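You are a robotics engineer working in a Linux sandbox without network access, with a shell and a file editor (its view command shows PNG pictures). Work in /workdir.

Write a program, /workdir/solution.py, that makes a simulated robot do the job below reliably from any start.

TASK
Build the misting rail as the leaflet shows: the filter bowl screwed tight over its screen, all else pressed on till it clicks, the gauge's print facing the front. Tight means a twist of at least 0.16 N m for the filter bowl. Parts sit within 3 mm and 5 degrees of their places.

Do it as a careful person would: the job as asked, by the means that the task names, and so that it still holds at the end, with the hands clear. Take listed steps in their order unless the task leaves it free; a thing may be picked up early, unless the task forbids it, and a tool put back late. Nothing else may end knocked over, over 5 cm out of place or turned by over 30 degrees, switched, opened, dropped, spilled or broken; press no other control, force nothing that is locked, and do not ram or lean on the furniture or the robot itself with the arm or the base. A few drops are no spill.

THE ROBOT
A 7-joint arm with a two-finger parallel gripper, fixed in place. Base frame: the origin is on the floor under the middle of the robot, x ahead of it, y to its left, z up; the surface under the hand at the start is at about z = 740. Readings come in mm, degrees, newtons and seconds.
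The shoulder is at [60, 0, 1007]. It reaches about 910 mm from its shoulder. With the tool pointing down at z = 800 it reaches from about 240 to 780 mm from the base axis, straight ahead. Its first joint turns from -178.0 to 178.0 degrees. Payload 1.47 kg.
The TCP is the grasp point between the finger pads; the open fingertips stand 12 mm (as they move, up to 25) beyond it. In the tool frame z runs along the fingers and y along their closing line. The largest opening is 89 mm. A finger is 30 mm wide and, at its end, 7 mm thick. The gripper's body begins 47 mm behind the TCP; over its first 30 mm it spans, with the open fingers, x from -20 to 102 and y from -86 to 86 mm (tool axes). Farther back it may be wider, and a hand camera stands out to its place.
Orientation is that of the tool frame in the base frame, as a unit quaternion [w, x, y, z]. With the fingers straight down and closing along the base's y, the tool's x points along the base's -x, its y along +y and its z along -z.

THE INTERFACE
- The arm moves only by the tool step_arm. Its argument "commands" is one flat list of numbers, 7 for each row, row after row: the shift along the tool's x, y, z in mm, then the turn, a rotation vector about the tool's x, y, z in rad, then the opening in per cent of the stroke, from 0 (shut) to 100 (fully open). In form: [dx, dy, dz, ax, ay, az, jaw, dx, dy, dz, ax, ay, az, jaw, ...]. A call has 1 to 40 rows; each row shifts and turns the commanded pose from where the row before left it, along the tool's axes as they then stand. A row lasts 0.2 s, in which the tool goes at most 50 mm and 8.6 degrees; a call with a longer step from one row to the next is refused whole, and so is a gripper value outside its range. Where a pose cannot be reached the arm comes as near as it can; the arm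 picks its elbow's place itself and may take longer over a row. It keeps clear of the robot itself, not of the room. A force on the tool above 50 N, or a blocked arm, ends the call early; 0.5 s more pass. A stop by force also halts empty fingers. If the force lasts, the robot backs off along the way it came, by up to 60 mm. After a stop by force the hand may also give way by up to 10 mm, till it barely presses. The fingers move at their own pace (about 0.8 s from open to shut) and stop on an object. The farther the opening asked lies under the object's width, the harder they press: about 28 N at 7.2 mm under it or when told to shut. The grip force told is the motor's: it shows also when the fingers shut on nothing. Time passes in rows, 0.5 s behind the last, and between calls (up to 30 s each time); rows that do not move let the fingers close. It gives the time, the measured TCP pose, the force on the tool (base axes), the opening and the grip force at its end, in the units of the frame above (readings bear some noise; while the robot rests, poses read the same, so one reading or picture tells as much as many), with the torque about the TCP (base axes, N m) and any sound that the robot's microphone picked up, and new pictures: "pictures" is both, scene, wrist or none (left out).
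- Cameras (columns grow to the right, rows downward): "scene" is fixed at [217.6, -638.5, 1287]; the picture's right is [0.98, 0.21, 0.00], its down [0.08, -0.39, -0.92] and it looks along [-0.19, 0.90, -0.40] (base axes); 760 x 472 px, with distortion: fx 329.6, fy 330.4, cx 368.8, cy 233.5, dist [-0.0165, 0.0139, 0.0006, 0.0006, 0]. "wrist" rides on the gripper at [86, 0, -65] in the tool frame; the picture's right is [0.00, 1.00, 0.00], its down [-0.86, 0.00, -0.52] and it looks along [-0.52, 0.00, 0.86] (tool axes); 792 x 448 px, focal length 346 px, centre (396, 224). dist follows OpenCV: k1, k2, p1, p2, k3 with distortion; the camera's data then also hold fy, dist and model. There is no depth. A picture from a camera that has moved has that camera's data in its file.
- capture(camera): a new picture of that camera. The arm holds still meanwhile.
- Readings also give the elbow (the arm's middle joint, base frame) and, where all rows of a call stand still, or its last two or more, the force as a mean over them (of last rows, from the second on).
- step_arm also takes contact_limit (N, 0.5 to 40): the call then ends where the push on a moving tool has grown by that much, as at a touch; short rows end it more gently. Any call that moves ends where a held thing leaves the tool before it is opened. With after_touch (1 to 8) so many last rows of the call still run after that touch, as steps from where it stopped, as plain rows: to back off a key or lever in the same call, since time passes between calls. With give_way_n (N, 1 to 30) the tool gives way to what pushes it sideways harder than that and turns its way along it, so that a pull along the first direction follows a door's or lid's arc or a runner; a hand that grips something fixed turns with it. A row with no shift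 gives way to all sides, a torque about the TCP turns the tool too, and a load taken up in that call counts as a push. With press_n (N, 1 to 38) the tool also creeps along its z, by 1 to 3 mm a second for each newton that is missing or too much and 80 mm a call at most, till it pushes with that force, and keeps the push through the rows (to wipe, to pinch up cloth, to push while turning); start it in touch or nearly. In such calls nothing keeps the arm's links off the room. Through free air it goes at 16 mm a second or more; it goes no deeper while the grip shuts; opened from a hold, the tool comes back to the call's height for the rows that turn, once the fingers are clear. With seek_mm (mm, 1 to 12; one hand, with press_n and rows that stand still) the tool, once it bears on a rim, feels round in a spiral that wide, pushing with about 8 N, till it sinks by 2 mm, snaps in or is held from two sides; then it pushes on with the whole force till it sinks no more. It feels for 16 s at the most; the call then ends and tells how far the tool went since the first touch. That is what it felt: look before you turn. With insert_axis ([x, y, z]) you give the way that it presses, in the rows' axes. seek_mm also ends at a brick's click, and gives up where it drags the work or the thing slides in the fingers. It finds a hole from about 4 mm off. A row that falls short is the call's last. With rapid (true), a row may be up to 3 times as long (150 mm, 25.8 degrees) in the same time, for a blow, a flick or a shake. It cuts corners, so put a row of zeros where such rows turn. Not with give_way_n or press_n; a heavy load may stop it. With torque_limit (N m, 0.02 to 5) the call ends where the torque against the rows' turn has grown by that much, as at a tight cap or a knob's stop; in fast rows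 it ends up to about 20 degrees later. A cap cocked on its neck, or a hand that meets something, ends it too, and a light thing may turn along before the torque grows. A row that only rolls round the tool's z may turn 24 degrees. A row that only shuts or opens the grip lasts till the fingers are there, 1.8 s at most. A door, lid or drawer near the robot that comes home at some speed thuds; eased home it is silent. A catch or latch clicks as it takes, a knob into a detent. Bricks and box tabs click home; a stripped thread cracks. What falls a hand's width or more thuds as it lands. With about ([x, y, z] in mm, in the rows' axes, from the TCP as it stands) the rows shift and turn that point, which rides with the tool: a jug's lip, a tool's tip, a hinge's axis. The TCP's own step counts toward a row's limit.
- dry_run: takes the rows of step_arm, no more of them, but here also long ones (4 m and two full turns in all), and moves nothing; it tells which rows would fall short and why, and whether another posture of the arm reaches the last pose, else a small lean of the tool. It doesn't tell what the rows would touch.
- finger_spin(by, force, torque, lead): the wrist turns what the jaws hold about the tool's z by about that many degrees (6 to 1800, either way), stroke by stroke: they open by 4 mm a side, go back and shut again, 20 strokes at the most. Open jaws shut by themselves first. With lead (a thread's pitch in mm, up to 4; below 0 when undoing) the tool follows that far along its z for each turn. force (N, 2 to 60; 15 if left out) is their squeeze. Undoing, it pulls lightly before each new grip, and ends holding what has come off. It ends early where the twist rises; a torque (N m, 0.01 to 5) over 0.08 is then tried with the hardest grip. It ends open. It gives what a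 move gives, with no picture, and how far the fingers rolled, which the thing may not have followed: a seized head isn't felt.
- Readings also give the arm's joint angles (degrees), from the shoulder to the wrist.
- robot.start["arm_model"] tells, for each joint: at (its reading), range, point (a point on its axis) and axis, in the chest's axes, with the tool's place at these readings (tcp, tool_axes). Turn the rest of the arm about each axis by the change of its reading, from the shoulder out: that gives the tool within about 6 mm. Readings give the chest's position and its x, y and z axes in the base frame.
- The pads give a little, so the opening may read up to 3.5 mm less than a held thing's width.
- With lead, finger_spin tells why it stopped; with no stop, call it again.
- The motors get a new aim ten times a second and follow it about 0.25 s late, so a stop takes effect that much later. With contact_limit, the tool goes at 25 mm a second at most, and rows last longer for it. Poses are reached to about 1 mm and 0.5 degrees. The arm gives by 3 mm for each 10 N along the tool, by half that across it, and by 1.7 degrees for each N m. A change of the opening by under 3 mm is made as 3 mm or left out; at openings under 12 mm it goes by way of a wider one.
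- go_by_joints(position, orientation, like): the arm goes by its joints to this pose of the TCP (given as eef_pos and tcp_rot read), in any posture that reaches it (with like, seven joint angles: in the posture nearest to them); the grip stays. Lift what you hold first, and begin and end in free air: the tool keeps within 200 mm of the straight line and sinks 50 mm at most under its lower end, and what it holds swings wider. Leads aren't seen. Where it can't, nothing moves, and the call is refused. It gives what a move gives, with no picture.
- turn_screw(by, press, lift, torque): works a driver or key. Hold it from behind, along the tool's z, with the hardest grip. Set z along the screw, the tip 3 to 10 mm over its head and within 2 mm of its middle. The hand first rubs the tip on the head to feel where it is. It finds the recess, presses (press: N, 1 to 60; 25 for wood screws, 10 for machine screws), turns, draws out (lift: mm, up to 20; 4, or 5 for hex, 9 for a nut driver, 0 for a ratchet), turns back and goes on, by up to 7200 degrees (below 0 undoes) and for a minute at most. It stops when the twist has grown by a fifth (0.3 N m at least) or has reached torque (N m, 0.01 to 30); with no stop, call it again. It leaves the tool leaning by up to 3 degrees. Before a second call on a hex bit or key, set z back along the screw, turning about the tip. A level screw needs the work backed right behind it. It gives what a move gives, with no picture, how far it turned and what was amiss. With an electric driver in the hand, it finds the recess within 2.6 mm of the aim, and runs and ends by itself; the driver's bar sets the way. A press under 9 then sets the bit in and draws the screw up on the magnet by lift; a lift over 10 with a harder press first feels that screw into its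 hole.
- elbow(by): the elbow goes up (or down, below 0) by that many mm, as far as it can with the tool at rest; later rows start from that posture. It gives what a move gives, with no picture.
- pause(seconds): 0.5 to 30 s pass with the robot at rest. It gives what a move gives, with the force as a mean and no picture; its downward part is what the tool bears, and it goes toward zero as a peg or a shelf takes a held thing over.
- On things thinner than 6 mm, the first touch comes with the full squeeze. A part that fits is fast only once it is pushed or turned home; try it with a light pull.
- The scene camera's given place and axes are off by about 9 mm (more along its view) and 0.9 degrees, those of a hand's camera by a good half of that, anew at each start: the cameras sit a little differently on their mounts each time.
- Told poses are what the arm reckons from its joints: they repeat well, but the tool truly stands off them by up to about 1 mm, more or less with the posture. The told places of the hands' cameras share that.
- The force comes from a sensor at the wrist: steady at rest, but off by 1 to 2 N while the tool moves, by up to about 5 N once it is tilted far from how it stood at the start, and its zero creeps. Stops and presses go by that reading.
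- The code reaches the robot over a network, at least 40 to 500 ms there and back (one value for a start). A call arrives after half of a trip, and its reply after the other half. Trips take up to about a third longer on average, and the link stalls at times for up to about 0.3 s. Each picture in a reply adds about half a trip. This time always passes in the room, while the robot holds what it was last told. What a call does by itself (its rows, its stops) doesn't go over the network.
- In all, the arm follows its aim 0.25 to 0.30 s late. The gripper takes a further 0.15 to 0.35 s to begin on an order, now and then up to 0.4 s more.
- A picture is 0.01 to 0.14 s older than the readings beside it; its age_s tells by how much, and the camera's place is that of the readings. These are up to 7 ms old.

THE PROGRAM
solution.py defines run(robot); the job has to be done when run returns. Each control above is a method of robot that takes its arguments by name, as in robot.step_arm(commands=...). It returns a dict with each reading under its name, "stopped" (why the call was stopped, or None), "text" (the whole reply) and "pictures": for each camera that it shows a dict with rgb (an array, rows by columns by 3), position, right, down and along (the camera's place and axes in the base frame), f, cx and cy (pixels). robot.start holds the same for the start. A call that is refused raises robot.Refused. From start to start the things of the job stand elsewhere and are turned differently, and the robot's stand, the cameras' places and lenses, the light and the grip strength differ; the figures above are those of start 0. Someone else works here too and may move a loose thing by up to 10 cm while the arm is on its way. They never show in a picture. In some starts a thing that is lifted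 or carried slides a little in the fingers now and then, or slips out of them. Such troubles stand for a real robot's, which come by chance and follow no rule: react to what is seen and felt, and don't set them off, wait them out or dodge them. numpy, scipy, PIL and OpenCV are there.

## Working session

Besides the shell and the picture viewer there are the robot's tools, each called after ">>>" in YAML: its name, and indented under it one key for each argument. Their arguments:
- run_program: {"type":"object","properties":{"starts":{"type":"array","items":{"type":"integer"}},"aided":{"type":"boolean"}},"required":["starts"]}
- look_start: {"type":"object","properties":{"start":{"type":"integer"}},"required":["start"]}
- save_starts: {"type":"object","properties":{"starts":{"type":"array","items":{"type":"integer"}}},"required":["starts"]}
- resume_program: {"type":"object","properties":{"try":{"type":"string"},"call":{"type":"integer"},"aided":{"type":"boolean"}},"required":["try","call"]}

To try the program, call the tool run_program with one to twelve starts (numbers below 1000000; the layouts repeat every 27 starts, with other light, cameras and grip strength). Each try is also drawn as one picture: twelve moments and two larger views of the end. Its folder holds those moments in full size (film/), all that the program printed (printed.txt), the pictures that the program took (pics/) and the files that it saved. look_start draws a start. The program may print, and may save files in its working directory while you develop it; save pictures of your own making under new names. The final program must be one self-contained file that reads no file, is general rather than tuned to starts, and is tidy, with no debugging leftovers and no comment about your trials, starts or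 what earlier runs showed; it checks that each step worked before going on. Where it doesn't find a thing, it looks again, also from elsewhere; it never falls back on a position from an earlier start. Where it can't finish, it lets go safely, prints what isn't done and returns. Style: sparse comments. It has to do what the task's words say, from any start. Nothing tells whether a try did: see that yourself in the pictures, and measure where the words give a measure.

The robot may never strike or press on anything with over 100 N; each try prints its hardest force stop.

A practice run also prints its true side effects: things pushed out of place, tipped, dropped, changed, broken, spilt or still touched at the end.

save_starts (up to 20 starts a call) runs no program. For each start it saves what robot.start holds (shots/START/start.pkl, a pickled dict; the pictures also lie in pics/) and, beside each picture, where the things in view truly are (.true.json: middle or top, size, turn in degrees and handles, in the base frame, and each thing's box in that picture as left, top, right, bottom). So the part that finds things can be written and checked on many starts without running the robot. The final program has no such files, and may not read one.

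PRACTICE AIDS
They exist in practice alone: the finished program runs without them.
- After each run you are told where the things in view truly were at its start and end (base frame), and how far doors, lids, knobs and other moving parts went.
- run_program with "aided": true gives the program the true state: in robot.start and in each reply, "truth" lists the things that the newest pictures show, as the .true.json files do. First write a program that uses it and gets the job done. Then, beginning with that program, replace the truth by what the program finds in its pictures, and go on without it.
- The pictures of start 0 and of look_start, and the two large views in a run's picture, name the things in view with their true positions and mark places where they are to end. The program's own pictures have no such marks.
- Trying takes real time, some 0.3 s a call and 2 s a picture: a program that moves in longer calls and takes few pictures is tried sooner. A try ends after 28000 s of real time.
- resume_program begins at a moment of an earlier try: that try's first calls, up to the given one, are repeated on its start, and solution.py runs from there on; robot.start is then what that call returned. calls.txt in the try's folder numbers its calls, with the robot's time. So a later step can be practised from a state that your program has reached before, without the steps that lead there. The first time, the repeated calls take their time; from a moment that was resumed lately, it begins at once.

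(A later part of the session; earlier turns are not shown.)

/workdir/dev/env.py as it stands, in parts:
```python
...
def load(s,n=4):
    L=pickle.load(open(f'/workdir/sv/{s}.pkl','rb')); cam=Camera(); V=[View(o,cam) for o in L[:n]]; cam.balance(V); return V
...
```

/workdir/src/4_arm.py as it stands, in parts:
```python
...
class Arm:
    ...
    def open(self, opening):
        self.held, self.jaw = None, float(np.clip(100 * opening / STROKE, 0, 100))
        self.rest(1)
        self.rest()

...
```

```bash
cd /workdir && cat src/4_arm.py; cat dev/collect.py; cat dev/env.py; cat dev/t3.py; cat dev/build.sh
```

```text
CAMERA_AT = np.array([86.0, 0.0, -65.0])
STROKE = 88.8


def tool_frame(yaw, lean=0.0):
    """Fingers down with the camera on the side of yaw; lean swings the fingers to that side."""
    return np.column_stack([heading(yaw), heading(yaw - 90), -UP]) @ turn([0.0, lean, 0.0])


def hand_spheres(opening, width=None):
    """Spheres (x, y, z, radius) around the hand, while it goes from an opening to a width."""
    tip, half = fingertip(opening if width is None else width), opening / 2
    spheres = [(-44, 0, -108, 29), (92, 0, -81, 31), (55, 0, -110, 20), (0, 0, -72, 31), (0, 0, -195, 54)]
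    for side in (-1, 1):
        spheres += [(x, side * (half + y), tip, 0) for x in (-15, 15) for y in (0, 7)]
        spheres += [(x, side * (half + 3.5), tip - 3.5, 3.5) for x in (-11.5, -4, 4, 11.5)]
        spheres += [(x * (15.5 - r), side * (half + r), tip - back, r)
                    for back, r in ((11, 4.5), (21, 6), (33, 7.5)) for x in (-1, 0, 1)]
        spheres += [(x, side * (half + 13), tip - 49, 13) for x in (-5, 5)]
        spheres += [(0, side * (44 + 0.27 * opening), tip - 70, 22), (0, side * 28, -72, 31),
                    (0, side * 22, -108, 38), (0, side * 12, -150, 47)]
    return np.array(spheres, float)


def part_spheres(part):
    spheres = []
    for r, low, high in part.shape.bulk:
        inset = min(0.6 * r, (high - low) / 2)
        for z in np.linspace(low + inset, high - inset, int((high - low) / 12) + 2):
            spheres.append((*(part.foot + z * part.axis), np.hypot(r, inset)))
    return np.array(spheres)


def placed(spheres, pos, rot):
    return pos[:, None] + spheres[:, :3] @ rot.transpose(0, 2, 1)


def clearance(centres, radii, solids, cap=40.0):
    """The least gap from each set of spheres to the solids."""
    least = np.full(len(centres), cap)
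    if len(centres):
        middle = centres.mean(0)
        spread = norm(centres - middle).max(0) + radii
        for solid in solids:
            near = solid.distance(middle) < spread + cap
            if near.any():
                least = np.minimum(least, (solid.distance(centres[:, near]) - radii[near]).min(1))
    return least


class Kinematics:
    """The arm's model, for many postures at once."""

    def __init__(self, start):
        model, chest = start['arm_model'], np.array(start['chest position'])
        self.zero, self.limits = np.array(model['at']), np.array(model['range'])
        self.points, self.axes = np.array(model['point']) + chest, unit(np.array(model['axis']))
        self.tcp, self.tool = np.array(model['tcp']) + chest, np.array(model['tool_axes']).T
        self.shoulder = self.points[1]

    def forward(self, joints):
        """The tool's place and frame, and each joint's place and axis."""
        rot, shift = np.tile(np.eye(3), (len(joints), 1, 1)), np.zeros((len(joints), 3))
        points, axes = [], []
        for angle, point, axis in zip(np.radians(joints - self.zero).T, self.points, self.axes):
            points.append(rot @ point + shift)
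            axes.append(rot @ axis)
            cross = np.cross(np.eye(3), axis)
            angle = angle[:, None, None]
            rot = rot @ (np.eye(3) + np.sin(angle) * cross + (1 - np.cos(angle)) * (cross @ cross))
            shift = points[-1] - rot @ point
        return rot @ self.tcp + shift, rot @ self.tool, np.stack(points, 1), np.stack(axes, 1)

    def natural(self, pos, rot):
        """Elbow-up postures from which to look for these poses."""
        joints = np.tile([0.0, 15, 0, 95, 0, 70, 0], (len(pos), 1))
        joints[:, 0] = bearing(pos - 200 * rot[:, :, 2] - self.shoulder)
        left = self.forward(joints)[1].transpose(0, 2, 1) @ rot
        joints[:, 6] = np.degrees(np.arctan2(left[:, 1, 0] - left[:, 0, 1], left[:, 0, 0] + left[:, 1, 1]))
        return joints

    def solve(self, pos, rot, near=None):
        """Postures for the poses, and what each costs in comfort (inf if out of reach)."""
        joints = self.natural(pos, rot) if near is None else np.array(np.broadcast_to(near, (len(pos), 7)))
        solved, busy = np.zeros(len(pos), bool), np.arange(len(pos))
        for _ in range(30):
            if not len(busy):
                break
            at, facing, points, axes = self.forward(joints[busy])
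            error = np.hstack([(pos[busy] - at) / 300,
                               Rotation.from_matrix(rot[busy] @ facing.transpose(0, 2, 1)).as_rotvec()])
            slope = np.concatenate([np.cross(axes, at[:, None] - points) / 300, axes], 2)
            step = (slope @ np.linalg.solve(slope.transpose(0, 2, 1) @ slope + 5e-4 * np.eye(6),
                                            error[..., None]))[..., 0]
            step *= np.minimum(1, 0.35 / np.maximum(np.abs(step).max(1), 1e-9))[:, None]
            joints[busy] = np.clip(joints[busy] + np.degrees(step), *self.limits.T)
            done = norm(error) < 5e-4
            solved[busy[done]] = True
            busy = busy[~done]
        wrist = self.forward(joints)[2][:, 5] - self.shoulder
        room = np.minimum(joints - self.limits[:, 0], self.limits[:, 1] - joints).min(1)
        solved &= (room > 6) & (norm(wrist) < 645) & (norm(wrist[:, :2]) > 140)
        solved &= norm((pos - self.shoulder)[:, :2]) > 220
        cost = (np.maximum(30 - room, 0) / 12 + np.maximum(norm(wrist) - 615, 0) / 20
                + (joints[:, 4] / 75) ** 2 + (joints[:, 2] / 60) ** 2)
        return joints, np.where(solved, cost, np.inf)

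    def gaps(self, joints, spheres, solids):
        """The least gap from the arm and the given hand spheres to the solids and the bench."""
        pos, rot, points, _ = self.forward(joints)
        forearm = [points[:, 5] + share * (points[:, 3] - points[:, 5]) for share in (0, 0.2, 0.4, 0.7, 1)]
        links = np.stack(forearm + [points[:, 6], pos - 247 * rot[:, :, 2]], 1)
        centres = np.concatenate([placed(spheres, pos, rot), links], 1)
        radii = np.r_[spheres[:, 3], np.full(links.shape[1], 72.0)]
        return np.minimum(clearance(centres, radii, solids), (centres[..., 2] - radii).min(1) - BENCH)


class Arm:
    """Moves the robot and keeps its latest readings; held is the gripped part in the tool frame."""

    def __init__(self, robot):
        self.robot, self.kin, self.camera = robot, Kinematics(robot.start), Camera()
        self.held, self.held_width = None, 0.0
        self.note(robot.start)
        self.jaw = min(100.0, 100 * self.opening / STROKE)

    def note(self, reply):
        self.pos, self.rot = np.array(reply['eef_pos'], float), quaternion_frame(reply['tcp_rot'])
        self.joints, self.opening = np.array(reply['joint angles'], float), reply['gripper_width']
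        self.force = np.array(reply.get('mean force', reply['ft_force']), float)
        if self.held and self.opening < self.held_width - 6:
            kind, self.held = self.held.kind, None
            raise Trouble(f'the {kind} left the fingers')
        return reply

    def send(self, rows, **options):
        commands = [float(value) for row in rows for value in (*row, self.jaw)]
        return self.note(self.robot.step_arm(commands=commands, **options))

    def rest(self, rows=2, **options):
        return self.send(np.zeros((rows, 6)), **options)

    def look(self):
        return View(self.rest(pictures='wrist'), self.camera)

    def open(self, opening):
        self.held, self.jaw = None, float(np.clip(100 * opening / STROKE, 0, 100))
        self.rest(1)
        self.rest()

    def rows_to(self, pos, rot, stride):
        shift, spin = pos - self.pos, turn_between(self.rot, rot)
        count = int(min(36, max(norm(shift) / stride, norm(spin) / 6) + 1))
        return [(*(shift @ self.rot @ turn(spin * i / count) / count), *np.radians(spin / count))
                for i in range(count)]

    def glide(self, pos, rot=None, stride=15.0):
        """Goes straight to the pose through free air."""
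        rows = self.rows_to(pos, self.rot if rot is None else rot, stride)
        reply = self.send(rows + [np.zeros(6)] * 3)
        if reply['stopped']:
            self.rest()
            raise Trouble(reply['stopped'])

    def home_in(self, pos, rot):
        """Glides to the pose and takes out what error is left."""
        for _ in range(3):
            self.glide(pos, rot)
            if norm(pos - self.pos) < 0.3:
                break

    def feel(self, pos, limit=4.0, stride=4.0):
        """Goes towards pos and stops at a touch; tells whether there was one."""
        reply = self.send(self.rows_to(pos, self.rot, stride), contact_limit=limit)
        self.rest()
        return bool(reply['stopped'])

    def spheres(self):
        hand = hand_spheres(self.opening)
        return np.vstack([hand, part_spheres(self.held)]) if self.held else hand

    def raised(self, joints):
        """Postures above this one, some of them drawn in as well."""
        pos, rot = self.kin.forward(joints[None])[:2]
        inward = -heading(bearing(pos[0] - self.kin.shoulder))
        moves = np.array([up * UP + back * inward for up, back in
                          ((40, 0), (90, 0), (160, 0), (50, 50), (110, 70), (190, 110), (290, 180), (290, 40))])
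        found, cost = self.kin.solve(pos + moves, np.repeat(rot, len(moves), 0), joints)
        return list(found[np.isfinite(cost)])

    def route(self, goal, solids):
        """Postures to pass so that turning the joints evenly keeps clear of everything."""
        spheres, stops = self.spheres(), [self.joints, goal]
        ends = self.kin.forward(np.array(stops))[0]
        end_gaps = self.kin.gaps(np.array(stops), spheres, solids)
        firsts, lasts = self.raised(self.joints), self.raised(goal)
        stops += firsts + lasts
        clear = {}

        def is_clear(leg):
            if leg not in clear:
                a, b = stops[leg[0]], stops[leg[1]]
                path = np.linspace(a, b, int(np.abs((b - a) * [2, 2, 1, 2, 1, 1, 0.6]).max() / 2) + 3)
                away = norm(self.kin.forward(path)[0][:, None] - ends)
                needed = np.minimum((np.minimum(0.6 * end_gaps, end_gaps - 1) + 0.2 * away).min(1), 22)
                clear[leg] = (self.kin.gaps(path, spheres, solids) >= needed).all()
            return clear[leg]

        outs = [()] + [(i,) for i in range(2, 2 + len(firsts))]
        ins = [()] + [(i,) for i in range(2 + len(firsts), len(stops))]
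        ways = [(0, *a, *b, 1) for a in outs for b in ins]
        ways.sort(key=lambda way: sum(10 + norm(stops[i] - stops[j]) for i, j in zip(way, way[1:])))
        for way in ways:
            if all(is_clear(leg) for leg in zip(way, way[1:])):
                return [stops[i] for i in way[1:]]
        raise Trouble('no clear way for the arm')

    def swing(self, goal):
        """Turns the joints to the goal, in halves where the tool would stray far from a line."""
        path, rots = self.kin.forward(np.linspace(self.joints, goal, 15))[:2]
        stray = norm(path - np.linspace(path[0], path[-1], 15)).max()
        if stray > 120 or path[:, 2].min() < min(path[0, 2], path[-1, 2]) - 25:
            self.swing((self.joints + goal) / 2)
            self.swing(goal)
            return
        reply = self.note(self.robot.go_by_joints(
            position=path[-1].tolist(), orientation=np.roll(Rotation.from_matrix(rots[-1]).as_quat(), 1).tolist(),
            like=goal.tolist()))
        if reply['stopped']:
            self.rest()
            raise Trouble(reply['stopped'])

    def travel(self, goal, solids):
        for stop in self.route(goal, solids):
            self.swing(stop)

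    def viewpoints(self, target, distance, solids):
        """Postures from which the camera sees the target, their comfort costs and their tool frames."""
        rots = np.array([tool_frame(yaw, lean) for yaw in range(0, 360, 15) for lean in (-20, 0, 20, 40, 60)])
        sight = rots @ turn([0.0, -24.0, 0.0])[:, 2]
        pos = target - distance * sight - rots @ CAMERA_AT
        joints, cost = self.kin.solve(pos, rots)
        cost[self.kin.gaps(joints, self.spheres(), solids) < 20] = np.inf
        line = target - sight[:, None] * np.arange(50, distance, 10.0)[:, None]
        cost += 3 * (clearance(line, np.full(line.shape[1], 14.0), solids) < 0)
        good = np.isfinite(cost)
        return joints[good], cost[good], rots[good], sight[good]

import pickle
def run(robot):
    a=Arm(robot); L=[]
    def shot(j,solids):
        a.travel(j,solids); o=a.rest(pictures='wrist'); L.append(dict(o)); return o
    def ring(az,r,z,lean):
        R=tool_frame(az,lean); p=a.kin.shoulder*[1,1,0]+r*heading(az)+z*UP-R@CAMERA_AT
        j,c=a.kin.solve(p[None],R[None]); assert np.isfinite(c[0]); return j[0]
    T={}
    for az in (-10,20,50,80,110): shot(ring(az,490,1190,31),[])
    for az in (102,86,70,54,38,22,6,-10): shot(ring(az,560,1250,56),[])
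    for o in L:
        for t in o['truth']: T[t['name']]=t
    m=T['mist manifold']; c=np.array(m['centre'])+3.2*heading(m['yaw']); rail=Rail(c[0],c[1],m['yaw'])
    solids=list(rail.solids)+[Block(np.zeros(3),np.eye(3),(-2000,-2000,700),(2000,2000,865))]
    t=T.get('misting rail leaflet')
    if t: 
        R=turn(t['yaw']*UP); solids.append(Block(np.array([*t['centre'][:2],740.])-96*R[:,1],R@turn([-27.,0,0]),(-215,0,0),(215,60,300)))
    else: solids.append(Block(rail.origin,np.eye(3),(85,-300,-40),(300,300,100))); solids.append(Block(rail.origin,np.eye(3),(135,-300,-40),(300,300,235)))
    used=[]
    for i in (1,4,2,5):
        J,cost,rots,sight=a.viewpoints(rail.stations[i].foot,260,solids)
        cost=cost+3*np.maximum(sight[:,2]+.85,0)/.15
        for u in used: cost=cost+2*np.maximum(rots[:,:,1]@u+.3,0)
        k=cost.argmin(); used.append(rots[k][:,1]); shot(J[k],solids)
    pickle.dump(L,open('L.pkl','wb'))
import glob,pickle,sys,time
for f in sorted(glob.glob('/workdir/src/*.py')): exec(compile(open(f).read(),f,'exec'))
np.set_printoptions(precision=2,suppress=True,linewidth=200)
TR=pickle.load(open('/workdir/sv/truth.pkl','rb'))
def load(s,n=4):
    L=pickle.load(open(f'/workdir/sv/{s}.pkl','rb')); cam=Camera(); V=[View(o,cam) for o in L[:n]]; cam.balance(V); return V
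def tpart(t):
    ax=UP if t.get('tilt',0)<45 else heading(t['yaw'])
    return resting(t['name'],np.array(t['centre']),ax,PEG_FOOT if 'riser' in t['name'] and t['centre'][2]>780 else BENCH)
def trail(s):
    m=[t for t in TR[s] if t['name']=='mist manifold'][0]; c=np.array(m['centre'])+3.2*heading(m['yaw']); return Rail(c[0],c[1],m['yaw'])
def crop(v,parts,centre=None,sz=100,sc=3,pts=None):
    c=v.project(parts[0].middle if centre is None else centre)
    M=np.array([[sc,0,sc*(sz/2-c[0])],[0,sc,sc*(sz/2-c[1])]])
    im=cv2.warpAffine((255*(v.rgb[...,::-1]/255.)**.8).astype(np.uint8),M,(int(sz*sc),int(sz*sc)),flags=cv2.INTER_CUBIC)
    P=[p.foot+outline(v,p)[0]@p.rot.T for p in parts]+([pts] if pts is not None else [])
    for X in P:
        for p in v.project(X)@M[:,:2].T+M[:,2]: cv2.circle(im,(int(p[0]*8),int(p[1]*8)),5,(0,255,0),-1,cv2.LINE_AA,3)
    return im
def sheet(ims,cols,fn='/workdir/pics/m.png'):
    ims=list(ims)
    while len(ims)%cols: ims.append(0*ims[0])
    cv2.imwrite(fn,np.vstack([np.hstack(ims[i:i+cols]) for i in range(0,len(ims),cols)]))
def label(im,t): cv2.putText(im,t,(3,14),0,.45,(0,255,255),1); return im
exec(open('/workdir/dev/env.py').read())
KINDS=[k for k in SHAPES if SHAPES[k].grip]
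def load2(s):
    L=pickle.load(open(f'/workdir/runs/017_start{s}/L.pkl','rb')); cam=Camera(); V=[View(o,cam) for o in L]; cam.balance(V[:13]); 
    T={}
    for o in L:
        for t in o['truth']: T[t['name']]=t
    return V,T
if __name__=='__main__':
  for s in map(int,sys.argv[1:]):
    t0=time.time(); V,T=load2(s); lf=find_leaflets(V[:13]); t1=time.time()
    rail=find_rail(V[:13],lf); t2=time.time(); tr=trail(s%27)
    t=T['misting rail leaflet']; R=turn(t['yaw']*UP); o=np.array([*t['centre'][:2],740.])-96*R[:,1]
    print("==",s,end="")
    if rail is None: continue
    rail=align_rail(V[13:],rail,14,True); t3=time.time()

    F,strip=find_parts(V,KINDS,rail.origin,750,lf+[rail.plate,rail.body,rail.inlet]); t4=time.time()
    TP=[tpart(t) for t in TR[s%27] if t['name'] in SHAPES]; used=set(); out=[]
    for m,p in F:
        if m<.36: continue
        k=[i for i,q in enumerate(TP) if q.kind==p.kind and norm(q.middle-p.middle)<8]
        if k and k[0] in used: continue
        if k: used.add(k[0]); q=TP[k[0]]; out.append(f"{p.kind[:9]} {m:.2f} e{norm(q.middle-p.middle):.1f}/{np.degrees(np.arccos(np.clip(q.axis@p.axis,-1,1))):.0f}")
        elif not any(norm(TP[i].foot-p.foot)<25 or norm(TP[i].middle-p.middle)<25 for i in used): out.append(f"FALSE {p.kind} {m:.2f} {p.middle.round()}")
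    print("  "," | ".join(o for i,o in enumerate(out) if i>8 or "FALSE" in o or "bo" in o),'MISSING',[q.kind for i,q in enumerate(TP) if i not in used],np.diff([t0,t1,t2,t3,t4]).round(1))
#!/bin/sh
# build.sh [extra files...]
cd /workdir && cat src/*.py "$@" > solution.py && python -c "import ast;ast.parse(open('/workdir/solution.py').read())" && wc -l solution.py
```

```bash
cd /workdir && head -60 dev/tab.txt; ls runs | tail -50 | tr '\n' ' '; cat dev/hand.py
```

```text
== 0 eef [172.2, 472.9, 1087.1] J [76.2, 1.6, 0.5, 95.4, 0.0, 83.0, -103.3] scene [ 217.6 -638.5 1287. ] (472, 760, 3) (448, 792, 3) 346.0 [0.1, 0.1, 1007.0]
   blue nozzle          [619.  71. 750.] r=563 loc [ 204. -173.] yaw 152.0 tilt 90 [20.0, 20.0, 27.0]
   blue nozzle          [557. -14. 750.] r=497 loc [ 206. -278.] yaw -85.0 tilt 90 [20.0, 20.0, 27.0]
   blue seedling pot    [154. 522. 787.] r=530 loc [-439.  -93.] yaw 54.0 tilt 0 [50.0, 50.0, 94.0]
   filter bowl          [469. 578. 759.] r=708 loc [-221.  142.] yaw 60.0 tilt 90 [38.0, 38.0, 54.0]
   filter screen        [288. 344. 757.] r=412 loc [-224. -154.] yaw -18.0 tilt 0 [19.0, 19.0, 34.0]
   long riser           [489. 235. 808.] r=489 loc [   2. -120.] yaw -74.0 tilt 0 [17.0, 17.0, 107.0]
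   long riser           [501. 193. 808.] r=481 loc [  37. -147.] yaw -74.0 tilt 0 [17.0, 17.0, 107.0]
   mist manifold        [560. 332. 768.] r=600 loc [0. 0.] yaw -37.0 tilt 0 [356.0, 80.0, 57.0]
   orange nozzle        [659.  23. 750.] r=599 loc [ 265. -187.] yaw 17.0 tilt 90 [20.0, 20.0, 27.0]
   orange nozzle        [837. 147. 750.] r=790 loc [333.  19.] yaw 123.0 tilt 90 [20.0, 20.0, 27.0]
   pink seedling pot    [214. 603. 787.] r=622 loc [-439.    8.] yaw 36.0 tilt 0 [50.0, 50.0, 94.0]
   pressure gauge       [387. 263. 755.] r=419 loc [ -97. -159.] yaw 53.0 tilt 0 [40.0, 40.0, 30.0]
   short riser          [525. 108. 788.] r=477 loc [ 107. -200.] yaw -74.0 tilt 0 [17.0, 17.0, 67.0]
   short riser          [513. 151. 788.] r=477 loc [  71. -173.] yaw -74.0 tilt 0 [17.0, 17.0, 67.0]
   sight cap            [ 55. 564. 765.] r=564 loc [-543. -119.] yaw -45.0 tilt 0 [30.0, 30.0, 50.0]
   valve wheel          [285. 566. 753.] r=609 loc [-360.   21.] yaw -153.0 tilt 0 [33.0, 33.0, 26.0]
== 1 eef [363.3, -8.7, 1090.6] J [75.4, -58.7, -41.5, 123.7, -35.7, 104.0, -139.2] scene [  45.6 -638.5 1288.7] (472, 760, 3) (448, 792, 3) 346.0 [-0.1, -0.1, 1007.1]
   blue nozzle          [409. -14. 750.] r=349 loc [385. -87.] yaw -22.0 tilt 90 [20.0, 20.0, 27.0]
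   blue nozzle          [394. 210. 750.] r=394 loc [ 178. -174.] yaw 177.0 tilt 90 [20.0, 20.0, 27.0]
   filter bowl          [689. 584. 767.] r=858 loc [-271.  -17.] yaw -68.0 tilt 0 [38.0, 38.0, 54.0]
   filter screen        [493. 547. 757.] r=697 loc [-172. -190.] yaw -119.0 tilt 0 [19.0, 19.0, 34.0]
   long riser           [478. 307. 808.] r=518 loc [  59. -127.] yaw -94.0 tilt 0 [17.0, 17.0, 107.0]
   long riser           [475. 263. 808.] r=491 loc [ 102. -115.] yaw -94.0 tilt 0 [17.0, 17.0, 107.0]
   mist manifold        [617. 322. 768.] r=643 loc [0. 0.] yaw -109.0 tilt 0 [356.0, 80.0, 57.0]
   orange nozzle        [471.  67. 750.] r=416 loc [289. -55.] yaw -71.0 tilt 90 [20.0, 20.0, 27.0]
   orange nozzle        [632. 102. 750.] r=581 loc [203.  86.] yaw 35.0 tilt 90 [20.0, 20.0, 27.0]
   peg strip            [473. 241. 753.] r=478 loc [ 123. -110.] yaw -94.0 tilt 0 [180.0, 50.0, 26.0]
   pressure gauge       [420. 382. 755.] r=524 loc [   7. -206.] yaw -50.0 tilt 0 [40.0, 40.0, 30.0]
   short riser          [469. 175. 788.] r=444 loc [187. -92.] yaw -94.0 tilt 0 [17.0, 17.0, 67.0]
   short riser          [472. 219. 788.] r=466 loc [ 145. -104.] yaw -94.0 tilt 0 [17.0, 17.0, 67.0]
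   valve wheel          [461. 608. 753.] r=728 loc [-220. -241.] yaw 117.0 tilt 0 [33.0, 33.0, 26.0]
== 2 eef [255.1, 358.0, 1029.4] J [62.0, -13.7, -0.6, 121.1, 0.0, 72.6, -118.6] scene [ 222.5  644.6 1280.7] (472, 760, 3) (448, 792, 3) 346.0 [-0.1, 0.1, 1007.1]
   blue nozzle          [525. 478. 750.] r=666 loc [-218.   58.] yaw -87.0 tilt 90 [20.0, 20.0, 27.0]
   blue nozzle          [521. 295. 750.] r=547 loc [-185.  238.] yaw -18.0 tilt 90 [20.0, 20.0, 27.0]
   filter bowl          [ 68. 569. 759.] r=569 loc [ 219. -104.] yaw 10.0 tilt 90 [38.0, 38.0, 54.0]
   filter screen        [-11. 559. 757.] r=563 loc [ 299. -106.] yaw -84.0 tilt 0 [19.0, 19.0, 34.0]
   long riser           [321. 385. 808.] r=465 loc [ -2. 118.] yaw -25.0 tilt 0 [17.0, 17.0, 107.0]
   long riser           [361. 366. 808.] r=473 loc [-38. 143.] yaw -25.0 tilt 0 [17.0, 17.0, 107.0]
   mist manifold        [301. 501. 768.] r=555 loc [0. 0.] yaw -171.0 tilt 0 [356.0, 80.0, 57.0]
   misting rail leaflet [378. 720. 873.] r=787 loc [-110. -204.] yaw 2.0 tilt 0 [420.0, 193.0, 265.0]
   orange nozzle        [580. 399. 750.] r=655 loc [-260.  144.] yaw -64.0 tilt 90 [20.0, 20.0, 27.0]
   orange nozzle        [587. 343. 750.] r=628 loc [-258.  201.] yaw -2.0 tilt 90 [20.0, 20.0, 27.0]
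   peg strip            [381. 357. 753.] r=480 loc [-56. 155.] yaw -25.0 tilt 0 [180.0, 50.0, 26.0]
   pressure gauge       [132. 314. 755.] r=322 loc [196. 158.] yaw 46.0 tilt 0 [40.0, 40.0, 30.0]
   short riser          [441. 329. 788.] r=503 loc [-111.  192.] yaw -25.0 tilt 0 [17.0, 17.0, 67.0]
   short riser          [401. 347. 788.] r=486 loc [-75. 168.] yaw -25.0 tilt 0 [17.0, 17.0, 67.0]
   valve wheel          [-10. 621. 753.] r=624 loc [ 288. -167.] yaw -34.0 tilt 0 [33.0, 33.0, 26.0]
== 3 eef [436.7, 202.0, 1069.8] J [65.2, -12.2, -33.0, 110.8, -6.8, 79.5, -146.0] scene [ 400.9  643.8 1440.9] (472, 760, 3) (448, 792, 3) 346.0 [0.1, 0.1, 1007.1]
   blue nozzle          [429. 493. 750.] r=615 loc [-232.  130.] yaw 97.0 tilt 90 [20.0, 20.0, 27.0]
   blue nozzle          [272. 532. 750.] r=572 loc [-75.  88.] yaw 64.0 tilt 90 [20.0, 20.0, 27.0]
   filter bowl          [ 27. 459. 767.] r=460 loc [171. 157.] yaw 33.0 tilt 0 [38.0, 38.0, 54.0]
   filter screen        [-84. 602. 757.] r=618 loc [279.  12.] yaw -46.0 tilt 0 [19.0, 19.0, 34.0]
   long riser           [136. 453. 808.] r=459 loc [ 62. 165.] yaw -10.0 tilt 0 [17.0, 17.0, 107.0]
   long riser           [179. 446. 808.] r=461 loc [ 19. 173.] yaw -10.0 tilt 0 [17.0, 17.0, 107.0]
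   mist manifold        [195. 619. 768.] r=633 loc [0. 0.] yaw -179.0 tilt 0 [356.0, 80.0, 57.0]
   orange nozzle        [349. 480. 750.] r=560 loc [-152.  142.] yaw 90.0 tilt 90 [20.0, 20.0, 27.0]
   orange nozzle        [370. 407. 750.] r=511 loc [-171.  215.] yaw -78.0 tilt 90 [20.0, 20.0, 27.0]
   pressure gauge       [ -1. 526. 755.] r=529 loc [198.  90.] yaw 97.0 tilt 0 [40.0, 40.0, 30.0]
   short riser          [266. 432. 788.] r=478 loc [-68. 188.] yaw -10.0 tilt 0 [17.0, 17.0, 67.0]
002_start1 004_start2 005_start2 006_start2 007_start2 008_start22 009_start2 010_start2 011_start3 012_start3 013_start3 014_start0 014_start1 014_start2 014_start3 014_start4 014_start5 014_start6 014_start7 014_start8 015_start10 015_start11 015_start12 015_start13 015_start14 015_start15 015_start16 015_start17 015_start9 016_start18 016_start19 016_start20 016_start21 016_start22 016_start23 016_start24 016_start25 016_start26 017_start13 017_start21 017_start24 017_start27 017_start28 017_start29 017_start31 017_start36 017_start37 017_start46 import sys; sys.path.insert(0,'dev')
from base0 import *
L=pickle.load(open('runs/008_start22/L.pkl','rb'))
out=[]
for o,plane in zip(L,'xyyyx'):
    pic=o['pictures']['scene']; p=np.array(o['eef_pos']);R=q2R(o['tcp_rot'])
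    u,z=np.meshgrid(np.arange(-150,150,.8),np.arange(-300,50,.8))
    T=np.stack([u if plane=='x' else 0*u,u if plane=='y' else 0*u,z],-1)
    W=T@R.T+p-pic['position']
    x=W@pic['right']/(W@pic['along']);y=W@pic['down']/(W@pic['along'])
    im=cv2.remap(pic['rgb'][...,::-1],(x*pic['f']+pic['cx']).astype('f'),(y*pic['fy']+pic['cy']).astype('f'),cv2.INTER_CUBIC)
    im=(255*(im/255.)**.6).astype(np.uint8).copy()
    for g in range(-150,150,50): cv2.line(im,(int((g+150)/.8),0),(int((g+150)/.8),999),(0,0,255) if g==0 else (0,200,0),1)
    for g in range(-300,50,50): cv2.line(im,(0,int((g+300)/.8)),(999,int((g+300)/.8)),(0,0,255) if g==0 else (0,200,0),1)
    out.append(im); print(o['gripper_width'],R.T@(pic['position']-p))
cv2.imwrite('pics/m.png',np.vstack([np.hstack([out[i] for i in (0,1,2,4)]),np.hstack([cv2.resize(L[i]['pictures']['wrist']['rgb'][...,::-1],(750,424)) for i in (2,3)])]))
```

View /workdir/start0/pics/000_scene.png

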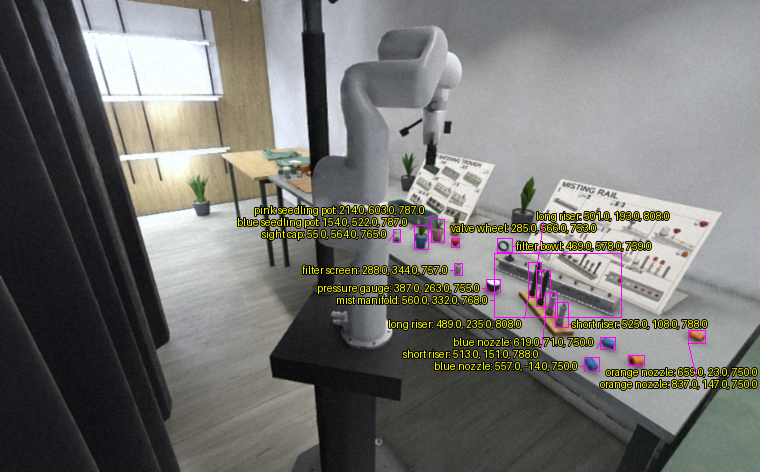

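View /workdir/start0/pics/000_wrist.png

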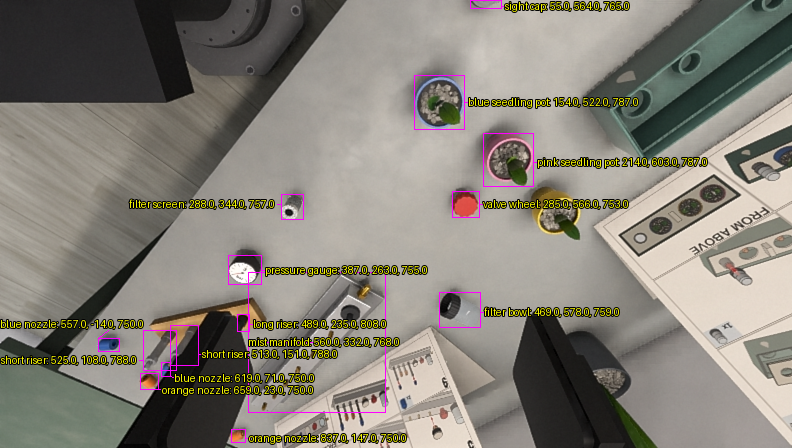

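```bash
cd /workdir && ls runs/013_start3 runs/012_start3 runs/010_start2; for r in 010_start2 011_start3 012_start3 013_start3; do echo == $r; head -c 2500 runs/$r/printed.txt; done; cat dev/base0.py | head -120
```

```text
runs/010_start2:
calls.txt
film
film.png
pics
printed.txt
solution.py

runs/012_start3:
calls.txt
film
film.png
pics
printed.txt
solution.py

runs/013_start3:
calls.txt
film
film.png
printed.txt
solution.py
== 010_start2
grip 13.5 [-12.0, 561.1, 778.6] F [0.24, 0.0, 0.03] M [0.01, 0.03, -0.01] w 0.0 16.1 [] []
hover, seat z 822.6 27.5 [430.8, 524.2, 839.1] F [0.27, 0.03, 0.08] M [-0.03, 0.03, 0.0] w 0.0 16.4 [] []
touch 30.5 [431.6, 524.4, 821.6] F [0.2, -0.3, 0.8] M [0.0, 0.07, 0.0] w 0.0 16.3 ["stopped in row 10: the force on the tool changed by as much as was asked; the commanded pose now lies on the row's line, as far along as the tool got"] ['stopped in row 10']
press 4 32.4 [431.7, 524.5, 821.6] F [-0.65, -1.46, 3.56] M [-0.02, 0.08, 0.0] w 0.0 15.3 [] []
press 8 34.3 [431.6, 524.5, 821.6] F [-0.92, -2.44, 7.25] M [-0.09, 0.09, 0.0] w 0.0 15.8 [] []
press 12 36.3 [431.7, 524.6, 821.6] F [-2.91, -4.81, 11.45] M [-0.13, 0.15, -0.01] w 0.0 17.9 [] []
press 16 38.2 [431.7, 524.6, 821.5] F [-3.39, -6.06, 15.1] M [-0.2, 0.17, 0.01] w 0.0 17.9 [] []
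press 20 40.1 [431.7, 524.6, 821.5] F [-4.88, -8.3, 19.67] M [-0.25, 0.22, 0.0] w 0.0 18.0 [] []
press 25 42.0 [431.7, 524.6, 821.5] F [-6.52, -10.58, 24.18] M [-0.32, 0.24, 0.0] w 0.0 18.1 [] []
press 30 44.0 [431.8, 524.8, 821.5] F [-8.3, -13.08, 29.42] M [-0.39, 0.29, 0.0] w 0.0 17.9 [] []
 45.1 [431.8, 524.8, 821.5] F [-8.57, -13.47, 30.52] M [-0.38, 0.31, 0.01] w 0.0 17.7 [] []
pull 46.5 [432.0, 524.9, 821.5] F [-6.0, -9.68, 24.18] M [-0.31, 0.25, 0.0] w 0.0 18.1 [] []
pull 47.8 [432.0, 524.9, 821.5] F [-5.54, -7.76, 21.73] M [-0.26, 0.24, -0.02] w 0.0 17.9 [] []
pull 49.1 [432.0, 525.0, 821.5] F [-3.98, -5.59, 17.42] M [-0.2, 0.18, -0.02] w 0.0 17.6 [] []
pull 50.4 [432.0, 525.0, 821.6] F [-2.37, -3.27, 12.92] M [-0.14, 0.13, 0.0] w 0.0 15.9 [] []
grip 68.2 [-10.7, 622.5, 777.4] F [0.17, -0.01, 0.68] M [0.0, 0.02, -0.01] w 32.8 23.9 [] []
hover, seat z 813.4 80.6 [375.6, 514.9, 828.3] F [0.19, -0.07, 0.28] M [0.01, 0.04, -0.01] w 32.4 24.1 [] []
touch 83.2 [377.4, 514.7, 813.9] F [1.2, -0.4, 0.3] M [0.03, 0.0, -0.01] w 32.4 23.6 ["stopped in row 9: the force on the tool changed by as much as was asked; the commanded pose now lies on the row's line, as far along as the tool got"] ['stopped in row 9']
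press 4 85.1 [377.6, 515.0, 813.8] F [0.85, -1.3, 3.8] M [-0.01, 0.03, -0.01] w 32.4 24.0 [] []
press 8 87.0 [377.8, 515.2, 813.7] F [0.16, -2.71, 7.2] M [-0.05, 0.08, 0.0] w 32.4 23.4 [] []
press 12 88.9 [377.9, 514.5, 812.7] F [-0.99, -5.52, 11.15] M [-0.01, 0.18, -0.03] w 32.4 23.9 ['heard: snap'] ['heard']
press 16 90.8 [377.9, 514.6, 812.6] F [-2.12, -8.1, 15.12] M [-0.12, 0.18, -0.03] w 32.4 23.8 [] []
press 20 92.7 [378.== 011_start3
grip 17.6 [-83.8, 602.4, 778.8] F [-0.17, -0.08, 0.06] M [-0.01, -0.01, 0.01] w 18.3 27.2 [] []
seat 822.8 29.7 [326.7, 621.8, 838.2] F [-0.3, -0.26, 0.16] M [0.03, -0.04, 0.0] w 18.8 26.8 [] []
c 32.0 [326.6, 621.9, 835.5] F [-0.11, -0.07, -0.01] M [-0.01, -0.01, 0.01] w 18.8 27.2 [] []
c 33.3 [326.6, 622.2, 833.7] F [-0.34, -0.05, -0.11] M [0.0, -0.04, 0.0] w 18.8 26.5 [] []
c 34.5 [326.6, 621.8, 830.3] F [-0.39, -0.97, -0.08] M [-0.05, 0.01, 0.0] w 18.8 26.6 [] []
c 35.8 [326.7, 621.7, 828.6] F [-0.36, -0.7, 0.17] M [-0.02, -0.02, 0.0] w 18.8 26.8 [] []
c 37.0 [327.3, 621.6, 825.6] F [-0.5, -0.19, -0.07] M [0.01, 0.02, 0.0] w 18.8 26.7 [] []
c 38.2 [327.3, 621.6, 823.5] F [-0.27, -0.03, 0.0] M [-0.01, -0.05, 0.01] w 18.8 26.5 [] []
c 39.5 [327.0, 621.6, 822.3] F [-0.9, -1.13, 2.72] M [-0.07, -0.04, 0.0] w 18.8 26.7 [] []
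c 40.7 [327.0, 621.7, 822.3] F [-1.68, -2.93, 5.76] M [-0.12, 0.02, 0.0] w 18.8 26.9 [] []
c 42.0 [327.0, 621.6, 822.2] F [-1.21, -2.75, 8.6] M [-0.14, 0.01, 0.0] w 18.8 26.8 [] []
c 43.2 [326.9, 621.5, 822.2] F [-1.61, -2.53, 10.58] M [-0.14, 0.0, -0.01] w 18.8 26.4 [] []
c 44.4 [326.9, 621.5, 822.2] F [-1.29, -3.58, 13.9] M [-0.18, -0.01, -0.03] w 18.8 27.9 [] []
c 45.7 [326.9, 621.4, 822.0] F [-1.33, -2.65, 15.86] M [-0.19, -0.04, -0.05] w 18.3 26.8 [] []
c 46.9 [326.7, 621.2, 821.0] F [-0.51, -1.02, 16.51] M [-0.13, -0.06, -0.07] w 18.3 26.9 [] []
c 48.1 [326.1, 621.1, 816.9] F [-0.59, -1.45, 15.57] M [-0.17, 0.04, -0.02] w 17.7 26.7 [] []
grip 66.2 [27.8, 459.5, 790.7] F [0.12, 0.11, 0.03] M [-0.02, 0.01, 0.0] w 38.0 26.6 [] []
seat 826.7 76.6 [327.1, 622.3, 882.5] F [-0.11, 0.05, -0.28] M [-0.04, -0.02, 0.0] w 38.0 26.8 [] []
c 81.8 [327.2, 622.0, 835.8] F [0.04, 0.04, -0.46] M [-0.02, 0.01, 0.0] w 38.0 27.0 [] []
c 83.0 [327.0, 621.4, 833.6] F [-1.08, -2.02, -0.08] M [0.01, -0.05, -0.01] w 38.0 26.9 [] []
c 84.3 [327.0, 621.3, 833.5] F [-1.25, -2.16, 2.33] M [-0.06, 0.01, -0.01] w 38.0 26.8 [] []
c 85.5 [327.0, 621.4, 833.5] F [-1.46, -1.52, 4.34] M [0.04, 0.04, -0.02] w 38.0 27.2 [] []
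c 86.8 [327.0, 621.4, 833.5] F [-0.99, -2.33, 6.78] M [-0.05, 0.06, 0.01] w 38.0 27.1 [] []
c 88.0 [326.9, 621.3, 833.5] F [-0.32, 0.38, 5.87] M [-0.01, 0.08, -0.01] w 38.0 26.5 [] []
c 89.2 [326.9, 621.3, 833.5] F [-0.39, 0.39, 5.95] M [-0.05, 0.05, -0.01] w 38.0 26.7 [] []
c 90.5 [326.9, 621.3, 833.5] F [-0.38, 0.35, 5.94] M [-0.02, 0.04, -0.01] w 38.0 26.7 [] []
 91.5 [326.9, 621.3, 833.5] F [-0.44, 0.34, 5.95] M [-0.06, 0.02, -0.01] w 38.0 26.== 012_start3
c 57.6 [326.4, 621.2, 842.6] F [-0.18, 0.26, 0.03] M [-0.08, -0.02, 0.0] w 0.0 21.9 [] None
c 58.9 [326.5, 621.6, 842.4] F [-0.56, -0.35, 2.92] M [-0.07, -0.01, 0.0] w 0.0 20.8 [] None
c 60.1 [326.6, 621.9, 842.4] F [-1.28, -2.14, 6.92] M [-0.12, 0.04, 0.01] w 0.0 21.6 [] None
c 61.4 [326.5, 621.6, 842.3] F [-0.6, -1.88, 8.72] M [-0.07, 0.05, 0.0] w 0.0 20.8 [] None
c 62.6 [326.6, 621.5, 842.3] F [-1.03, -1.65, 11.5] M [-0.09, 0.05, 0.0] w 0.0 20.8 [] None
c 63.9 [326.5, 621.5, 842.3] F [-0.43, -1.99, 13.82] M [-0.07, 0.04, 0.0] w 0.0 21.2 [] None
c 65.1 [326.6, 621.4, 842.2] F [-1.09, -2.1, 17.08] M [-0.13, 0.07, 0.0] w 0.0 21.5 [] None
c 66.4 [326.7, 621.4, 842.2] F [-1.79, -3.54, 19.83] M [-0.19, 0.09, 0.0] w 0.0 21.1 [] None
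c 67.6 [326.5, 621.4, 842.1] F [-0.95, -1.22, 22.1] M [-0.08, 0.08, 0.0] w 0.0 20.8 [] None
c 68.8 [326.5, 621.4, 842.0] F [-1.45, -2.31, 24.65] M [-0.13, 0.11, -0.01] w 0.0 20.4 [] None
c 70.1 [326.4, 621.3, 842.0] F [-1.0, -1.94, 27.95] M [-0.1, 0.08, 0.0] w 0.0 21.2 [] None
c 71.3 [326.4, 621.2, 842.0] F [-1.38, -1.75, 30.05] M [-0.11, 0.09, -0.01] w 0.0 21.1 [] None
c 72.5 [326.4, 621.2, 842.0] F [-1.19, -3.14, 33.35] M [-0.15, 0.1, 0.0] w 0.0 21.0 [] None
c 73.8 [326.3, 621.1, 842.0] F [-0.36, -1.88, 34.89] M [-0.09, 0.11, 0.0] w 0.0 21.4 [] None
c 75.0 [326.3, 620.9, 841.9] F [-0.33, -1.03, 36.83] M [-0.06, 0.11, -0.01] w 0.0 20.5 [] None
c 76.3 [326.3, 620.9, 841.9] F [-0.28, -0.95, 36.79] M [-0.05, 0.11, -0.01] w 0.0 20.7 [] None
c 77.5 [326.5, 620.7, 842.3] F [-0.33, 0.04, 37.39] M [-0.05, 0.13, -0.01] w 0.0 20.9 [] None
c 78.7 [326.5, 620.7, 842.3] F [-0.33, 0.14, 37.38] M [-0.07, 0.11, -0.01] w 0.0 20.8 [] None
c 80.0 [326.5, 620.7, 842.3] F [-0.33, 0.15, 37.4] M [-0.04, 0.11, -0.01] w 0.0 20.6 [] None
c 81.2 [326.5, 620.7, 842.3] F [-0.32, 0.14, 37.35] M [-0.04, 0.13, -0.01] w 0.0 20.9 [] None
c 82.5 [326.5, 620.8, 842.3] F [-0.46, -1.36, 37.91] M [-0.06, 0.13, -0.01] w 0.0 21.1 [] None
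c 83.7 [326.5, 620.7, 842.3] F [-0.29, 0.04, 37.39] M [-0.04, 0.13, -0.01] w 0.0 21.5 [] None
grip 101.2 [27.0, 459.4, 790.2] F [-0.03, 0.05, -0.06] M [-0.01, -0.01, 0.0] w 38.0 26.9 [] None
c 115.7 [326.6, 621.3, 835.4] F [-0.08, 0.06, -0.08] M [-0.02, -0.02, 0.0] w 38.0 26.3 [] None
c 117.0 [326.7, 621.1, 833.0] F [-0.2, -0.91, -0.47] M [-0.01, -0.05, 0.0] w 38.0 26.4 [] None
c 118.2 [326.7, 621.1, 833.0] F [-0.7, -2.04, 2.43] M [-0.08, 0.0, 0.0] w 38.0 26.9 [] None
c 119.5 [326.7, 621.1, 832.9] F [-1.25, -3.27, 4.95] M [-0.17, 0.03, 0== 013_start3
spin 210.7 [327.2, 620.6, 828.9] F [-0.15, 0.1, -0.25] M [-0.04, -0.05, 0.0] w 56.8 0.0 ['fingers rolled: 83.0', 'strokes: 3', 'stopped: the twist at the wrist rose to the torque asked for'] the twist at the wrist rose to the torque asked for
grip 213.7 [327.2, 620.6, 828.9] F [-0.19, 0.07, -0.11] M [-0.04, -0.03, 0.0] w 38.0 27.0 [] None
1 -18.3 0.27 None | 1 -19.5 0.28 None | 1 -20.5 0.2 None | 1 -21.7 0.29 None | 1 -22.8 0.29 None | 1 -24.0 0.26 None | 1 -25.0 0.29 None | -1 -25.0 -0.17 None | -1 -24.0 -0.26 None | -1 -22.8 -0.27 None | -1 -21.9 -0.29 None | -1 -20.6 -0.29 None | -1 -19.5 -0.3 None | -1 -18.5 -0.26 None | -1 -17.1 -0.29 None | -1 -16.2 -0.26 None | -1 -15.1 -0.19 None | -1 -13.8 -0.21 None | -1 -12.4 -0.23 None | -1 -11.3 -0.16 None | -1 -10.0 -0.19 None | 
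tl 241.2 [327.0, 620.7, 828.5] F [0.0, 0.4, 0.0] M [-0.02, -0.02, -0.13] w 38.0 26.6 ['stopped in row 3: the torque grew by the amount asked; the commanded pose is now the measured one'] stopped in row 3: the torque grew by the amount asked; the commanded pose is now the measured one
-14.7
 242.2 [327.0, 620.7, 828.5] F [0.04, 0.31, -0.07] M [-0.02, -0.01, -0.15] w 38.0 26.5 [] None
import numpy as np, cv2, json, pickle, os, time
from scipy.spatial.transform import Rotation as Rot
def q2R(q): return Rot.from_quat([q[1],q[2],q[3],q[0]]).as_matrix()
def R2q(R):
    x,y,z,w=Rot.from_matrix(R).as_quat(); return [w,x,y,z]
def unit(v): v=np.array(v,float); return v/np.linalg.norm(v)
CAM_P=np.array([86.,0,-65]); CAM_R=np.array([[0,1,0],[-.856,0,-.517],[-.517,0,.856]]).T
class A:
    def __init__(s,robot):
        s.r=robot; s.take(robot.start); s.jaw=100
    def take(s,o):
        s.o=o; s.p=np.array(o['eef_pos'],float); s.R=q2R(o['tcp_rot']); return o
    def rows(s,p,R,step=40,ang=8):
        rv=Rot.from_matrix(s.R.T@R).as_rotvec(); d=np.array(p)-s.p
        n=int(max(1,np.ceil(np.linalg.norm(d)/step),np.ceil(np.degrees(np.linalg.norm(rv))/ang)))
        out=[];Rc=s.R
        for i in range(n):
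            out.append(list(Rc.T@d/n)+list(rv/n)+[s.jaw]); Rc=Rc@Rot.from_rotvec(rv/n).as_matrix()
        return out
    def move(s,p,R,step=40,ang=8,**k):
        rows=s.rows(p,R,step,ang)
        while rows:
            o=s.take(s.r.step_arm(commands=[float(x) for r in rows[:40] for x in r],**k)); rows=rows[40:]
            if o['stopped']: print('stopped',o['stopped']); break
        print('move err',np.round(s.p-p,1),round(np.degrees(np.linalg.norm(Rot.from_matrix(s.R.T@R).as_rotvec())),2),o['joint angles'])
        return o
    def joints(s,p,R,like=None):
        k={} if like is None else {'like':like}
        o=s.take(s.r.go_by_joints(position=[float(x) for x in p],orientation=[float(x) for x in R2q(R)],**k))
        print('gbj err',np.round(s.p-p,1),o['joint angles']); return o
    def look(s,target,along,dist,down,joints=False):
        a=unit(along); d=np.array(down,float); d=unit(d-a*(d@a)); r=np.cross(d,a)
        Rc=np.array([r,d,a]).T
        u,_,vt=np.linalg.svd(Rc@CAM_R.T); R=u@vt
        p=np.array(target)-a*dist-R@CAM_P
        (s.joints if joints else s.move)(p,R)
        return s.r.capture(camera='wrist')
def down(yaw):
    c,s=np.cos(np.radians(yaw)),np.sin(np.radians(yaw))
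    return np.array([[-c,-s,0],[-s,c,0],[0,0,-1.]]).T
class Kin:
    def __init__(s,st):
        m=st['arm_model']; s.at=np.array(m['at']); s.lim=np.array(m['range'])
        c=np.array(st['chest position'])
        s.pt=np.array(m['point'])+c; s.ax=np.array([unit(a) for a in m['axis']])
        s.p0=np.array(m['tcp'])+c; s.R0=np.array(m['tool_axes']).T
    def fk(s,q):
        R=np.eye(3);t=np.zeros(3);P=[];Ax=[]
        for i in range(7):
            P.append(R@s.pt[i]+t);Ax.append(R@s.ax[i])
            Ri=Rot.from_rotvec(s.ax[i]*np.radians(q[i]-s.at[i])).as_matrix()
            t=t+R@(s.pt[i]-Ri@s.pt[i]);R=R@Ri
        return R@s.p0+t,R@s.R0,np.array(P),np.array(Ax)
    def ik(s,p,R,q0,it=60):
        q=np.array(q0,float)
        for _ in range(it):
            pc,Rc,P,Ax=s.fk(q)
            e=np.r_[(p-pc)/300,Rot.from_matrix(R@Rc.T).as_rotvec()]
            if np.linalg.norm(e)<1e-4: return q
            J=np.vstack([np.cross(Ax,pc-P).T/300,Ax.T])
            dq=J.T@np.linalg.solve(J@J.T+1e-3*np.eye(6),e)
            dq*=min(1,.4/np.abs(dq).max())
            q=np.clip(q+np.degrees(dq),s.lim[:,0],s.lim[:,1])
        return None
SKIP=('text','clock','eef_pos','tcp_rot','ft_force','moment','gripper_width','grasp_force','joint angles','elbow',"joints allow a turn about the tool's z of",'chest position','chest axes','pictures','truth','mean force')
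def show(o,t=''):
    ex=[l for l in o['text'].split('\n') if l.split(':')[0] not in SKIP]
    print(t,o['clock'],o['eef_pos'],'F',o.get('mean force',o['ft_force']),'M',o['moment'],'w',o['gripper_width'],o['grasp_force'],ex,o['stopped']); return o
def tipz(w): return 12+np.sqrt(54.7**2-(35-(88.8-w)/2)**2)-42.04
class B(A):
    def still(s,n=2,**k): return s.take(s.r.step_arm(commands=[0,0,0,0,0,0,s.jaw]*n,**k))
    def go(s,p,R,step=30,ang=8,**k):
        rows=s.rows(p,R,step,ang)
        if not k.get('contact_limit'): rows+=[[0]*6+[s.jaw]]*3
        while rows:
            o=s.take(s.r.step_arm(commands=[float(x) for r in rows[:40] for x in r],**k)); rows=rows[40:]
            if o['stopped']: break
        return o
    def over(s,p,yaw,z=930):
        s.go([s.p[0],s.p[1],z],s.R); az=np.degrees(np.arctan2(p[1],p[0]-60)); j7=(az-yaw)%360-180
        s.take(s.r.go_by_joints(position=[float(p[0]),float(p[1]),z],orientation=[float(x) for x in R2q(down(yaw))],like=[az,10,0,110,0,60,j7])); s.still()
    def pick(s,xy,ztip,w,yaw):
        s.jaw=(w+22)/.888; s.over(xy,yaw); P=np.array([*xy,ztip+tipz(w)]); s.go(P+[0,0,20],down(yaw)); s.go(P,down(yaw),step=10)
        s.jaw=0; s.still(1); show(s.still(2),'grip'); z=s.p[2]; s.go(P+[0,0,30],down(yaw),step=8); return z
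U=np.array([np.cos(np.radians(-170.84)),np.sin(np.radians(-170.84))]); ST=[np.array([297.56,502.23])+U*s for s in(-135.1,-80,-25,25,67,109,151)]
def comply(a,n=14,dz=2.5,fmax=22):
    f0=np.array(a.still(2)['mean force']); f=0*f0
    for i in range(n):
        d=np.array([np.clip(f[0]*.35,-2,2),np.clip(f[1]*.35,-2,2),-dz if f[2]<fmax else 0])
        o=show(a.take(a.r.step_arm(commands=list(a.R.T@d)+[0,0,0,a.jaw]+[0,0,0,0,0,0,a.jaw]*2)),'c')
        f=np.array(o['mean force'])-f0
        if 'heard' in o: return True
```

```bash
cd /workdir && python - <<'E'
import pickle
L=pickle.load(open('runs/017_start27/L.pkl','rb'))
o=L[14]
for k,v in o.items():
    if k in('pictures','truth'): continue
    print(k,':',v)
E
cat runs/017_start27/calls.txt | cut -c1-200 | head -40
```

```text
stopped : None
text : clock: 50.8
eef_pos: [602.5, 304.2, 948.4]
tcp_rot: [0.0, 0.384, 0.923, 0.0]
ft_force: [0.0, 0.3, -0.4]
mean force: [-0.08, 0.38, -0.39]
moment: [-0.05, -0.01, 0.0]
gripper_width: 88.8
grasp_force: 0.0
joint angles: [27.7, 31.1, 2.2, 77.4, -1.2, 71.5, -104.9]
elbow: [232.9, 92.9, 1231.0]
joints allow a turn about the tool's z of: [300.0, -80.0]
chest position: [-0.0, -0.0, 1007.0]
chest axes: [[1.0, 0.0, 0.0], [0.0, 1.0, 0.0], [0.0, 0.0, 1.0]]
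clock : 50.8
eef_pos : [602.5, 304.2, 948.4]
tcp_rot : [0.0, 0.384, 0.923, 0.0]
ft_force : [0.0, 0.3, -0.4]
mean force : [-0.08, 0.38, -0.39]
moment : [-0.05, -0.01, 0.0]
gripper_width : 88.8
grasp_force : 0.0
joint angles : [27.7, 31.1, 2.2, 77.4, -1.2, 71.5, -104.9]
elbow : [232.9, 92.9, 1231.0]
joints allow a turn about the tool's z of : [300.0, -80.0]
chest position : [-0.0, -0.0, 1007.0]
chest axes : [[1.0, 0.0, 0.0], [0.0, 1.0, 0.0], [0.0, 0.0, 1.0]]
1 3.5 s go_by_joints
2 4.5 s step_arm
3 6.1 s go_by_joints
4 7.1 s step_arm
5 8.6 s go_by_joints
6 9.6 s step_arm
7 11.8 s go_by_joints
8 13.6 s step_arm
9 15.2 s go_by_joints
10 16.2 s step_arm
11 17.8 s go_by_joints
12 18.8 s step_arm
13 20.0 s go_by_joints
14 21.1 s step_arm
15 22.4 s go_by_joints
16 23.4 s step_arm
17 24.6 s go_by_joints
18 25.6 s step_arm
19 27.6 s go_by_joints
20 29.4 s step_arm
21 30.7 s go_by_joints
22 31.7 s step_arm
23 33.7 s go_by_joints
24 35.5 s step_arm
25 37.5 s go_by_joints
26 39.2 s step_arm
27 43.0 s go_by_joints
28 44.0 s step_arm
29 49.8 s go_by_joints
30 50.8 s step_arm
31 54.2 s go_by_joints
32 55.2 s step_arm
33 58.2 s go_by_joints
34 59.2 s step_arm
```

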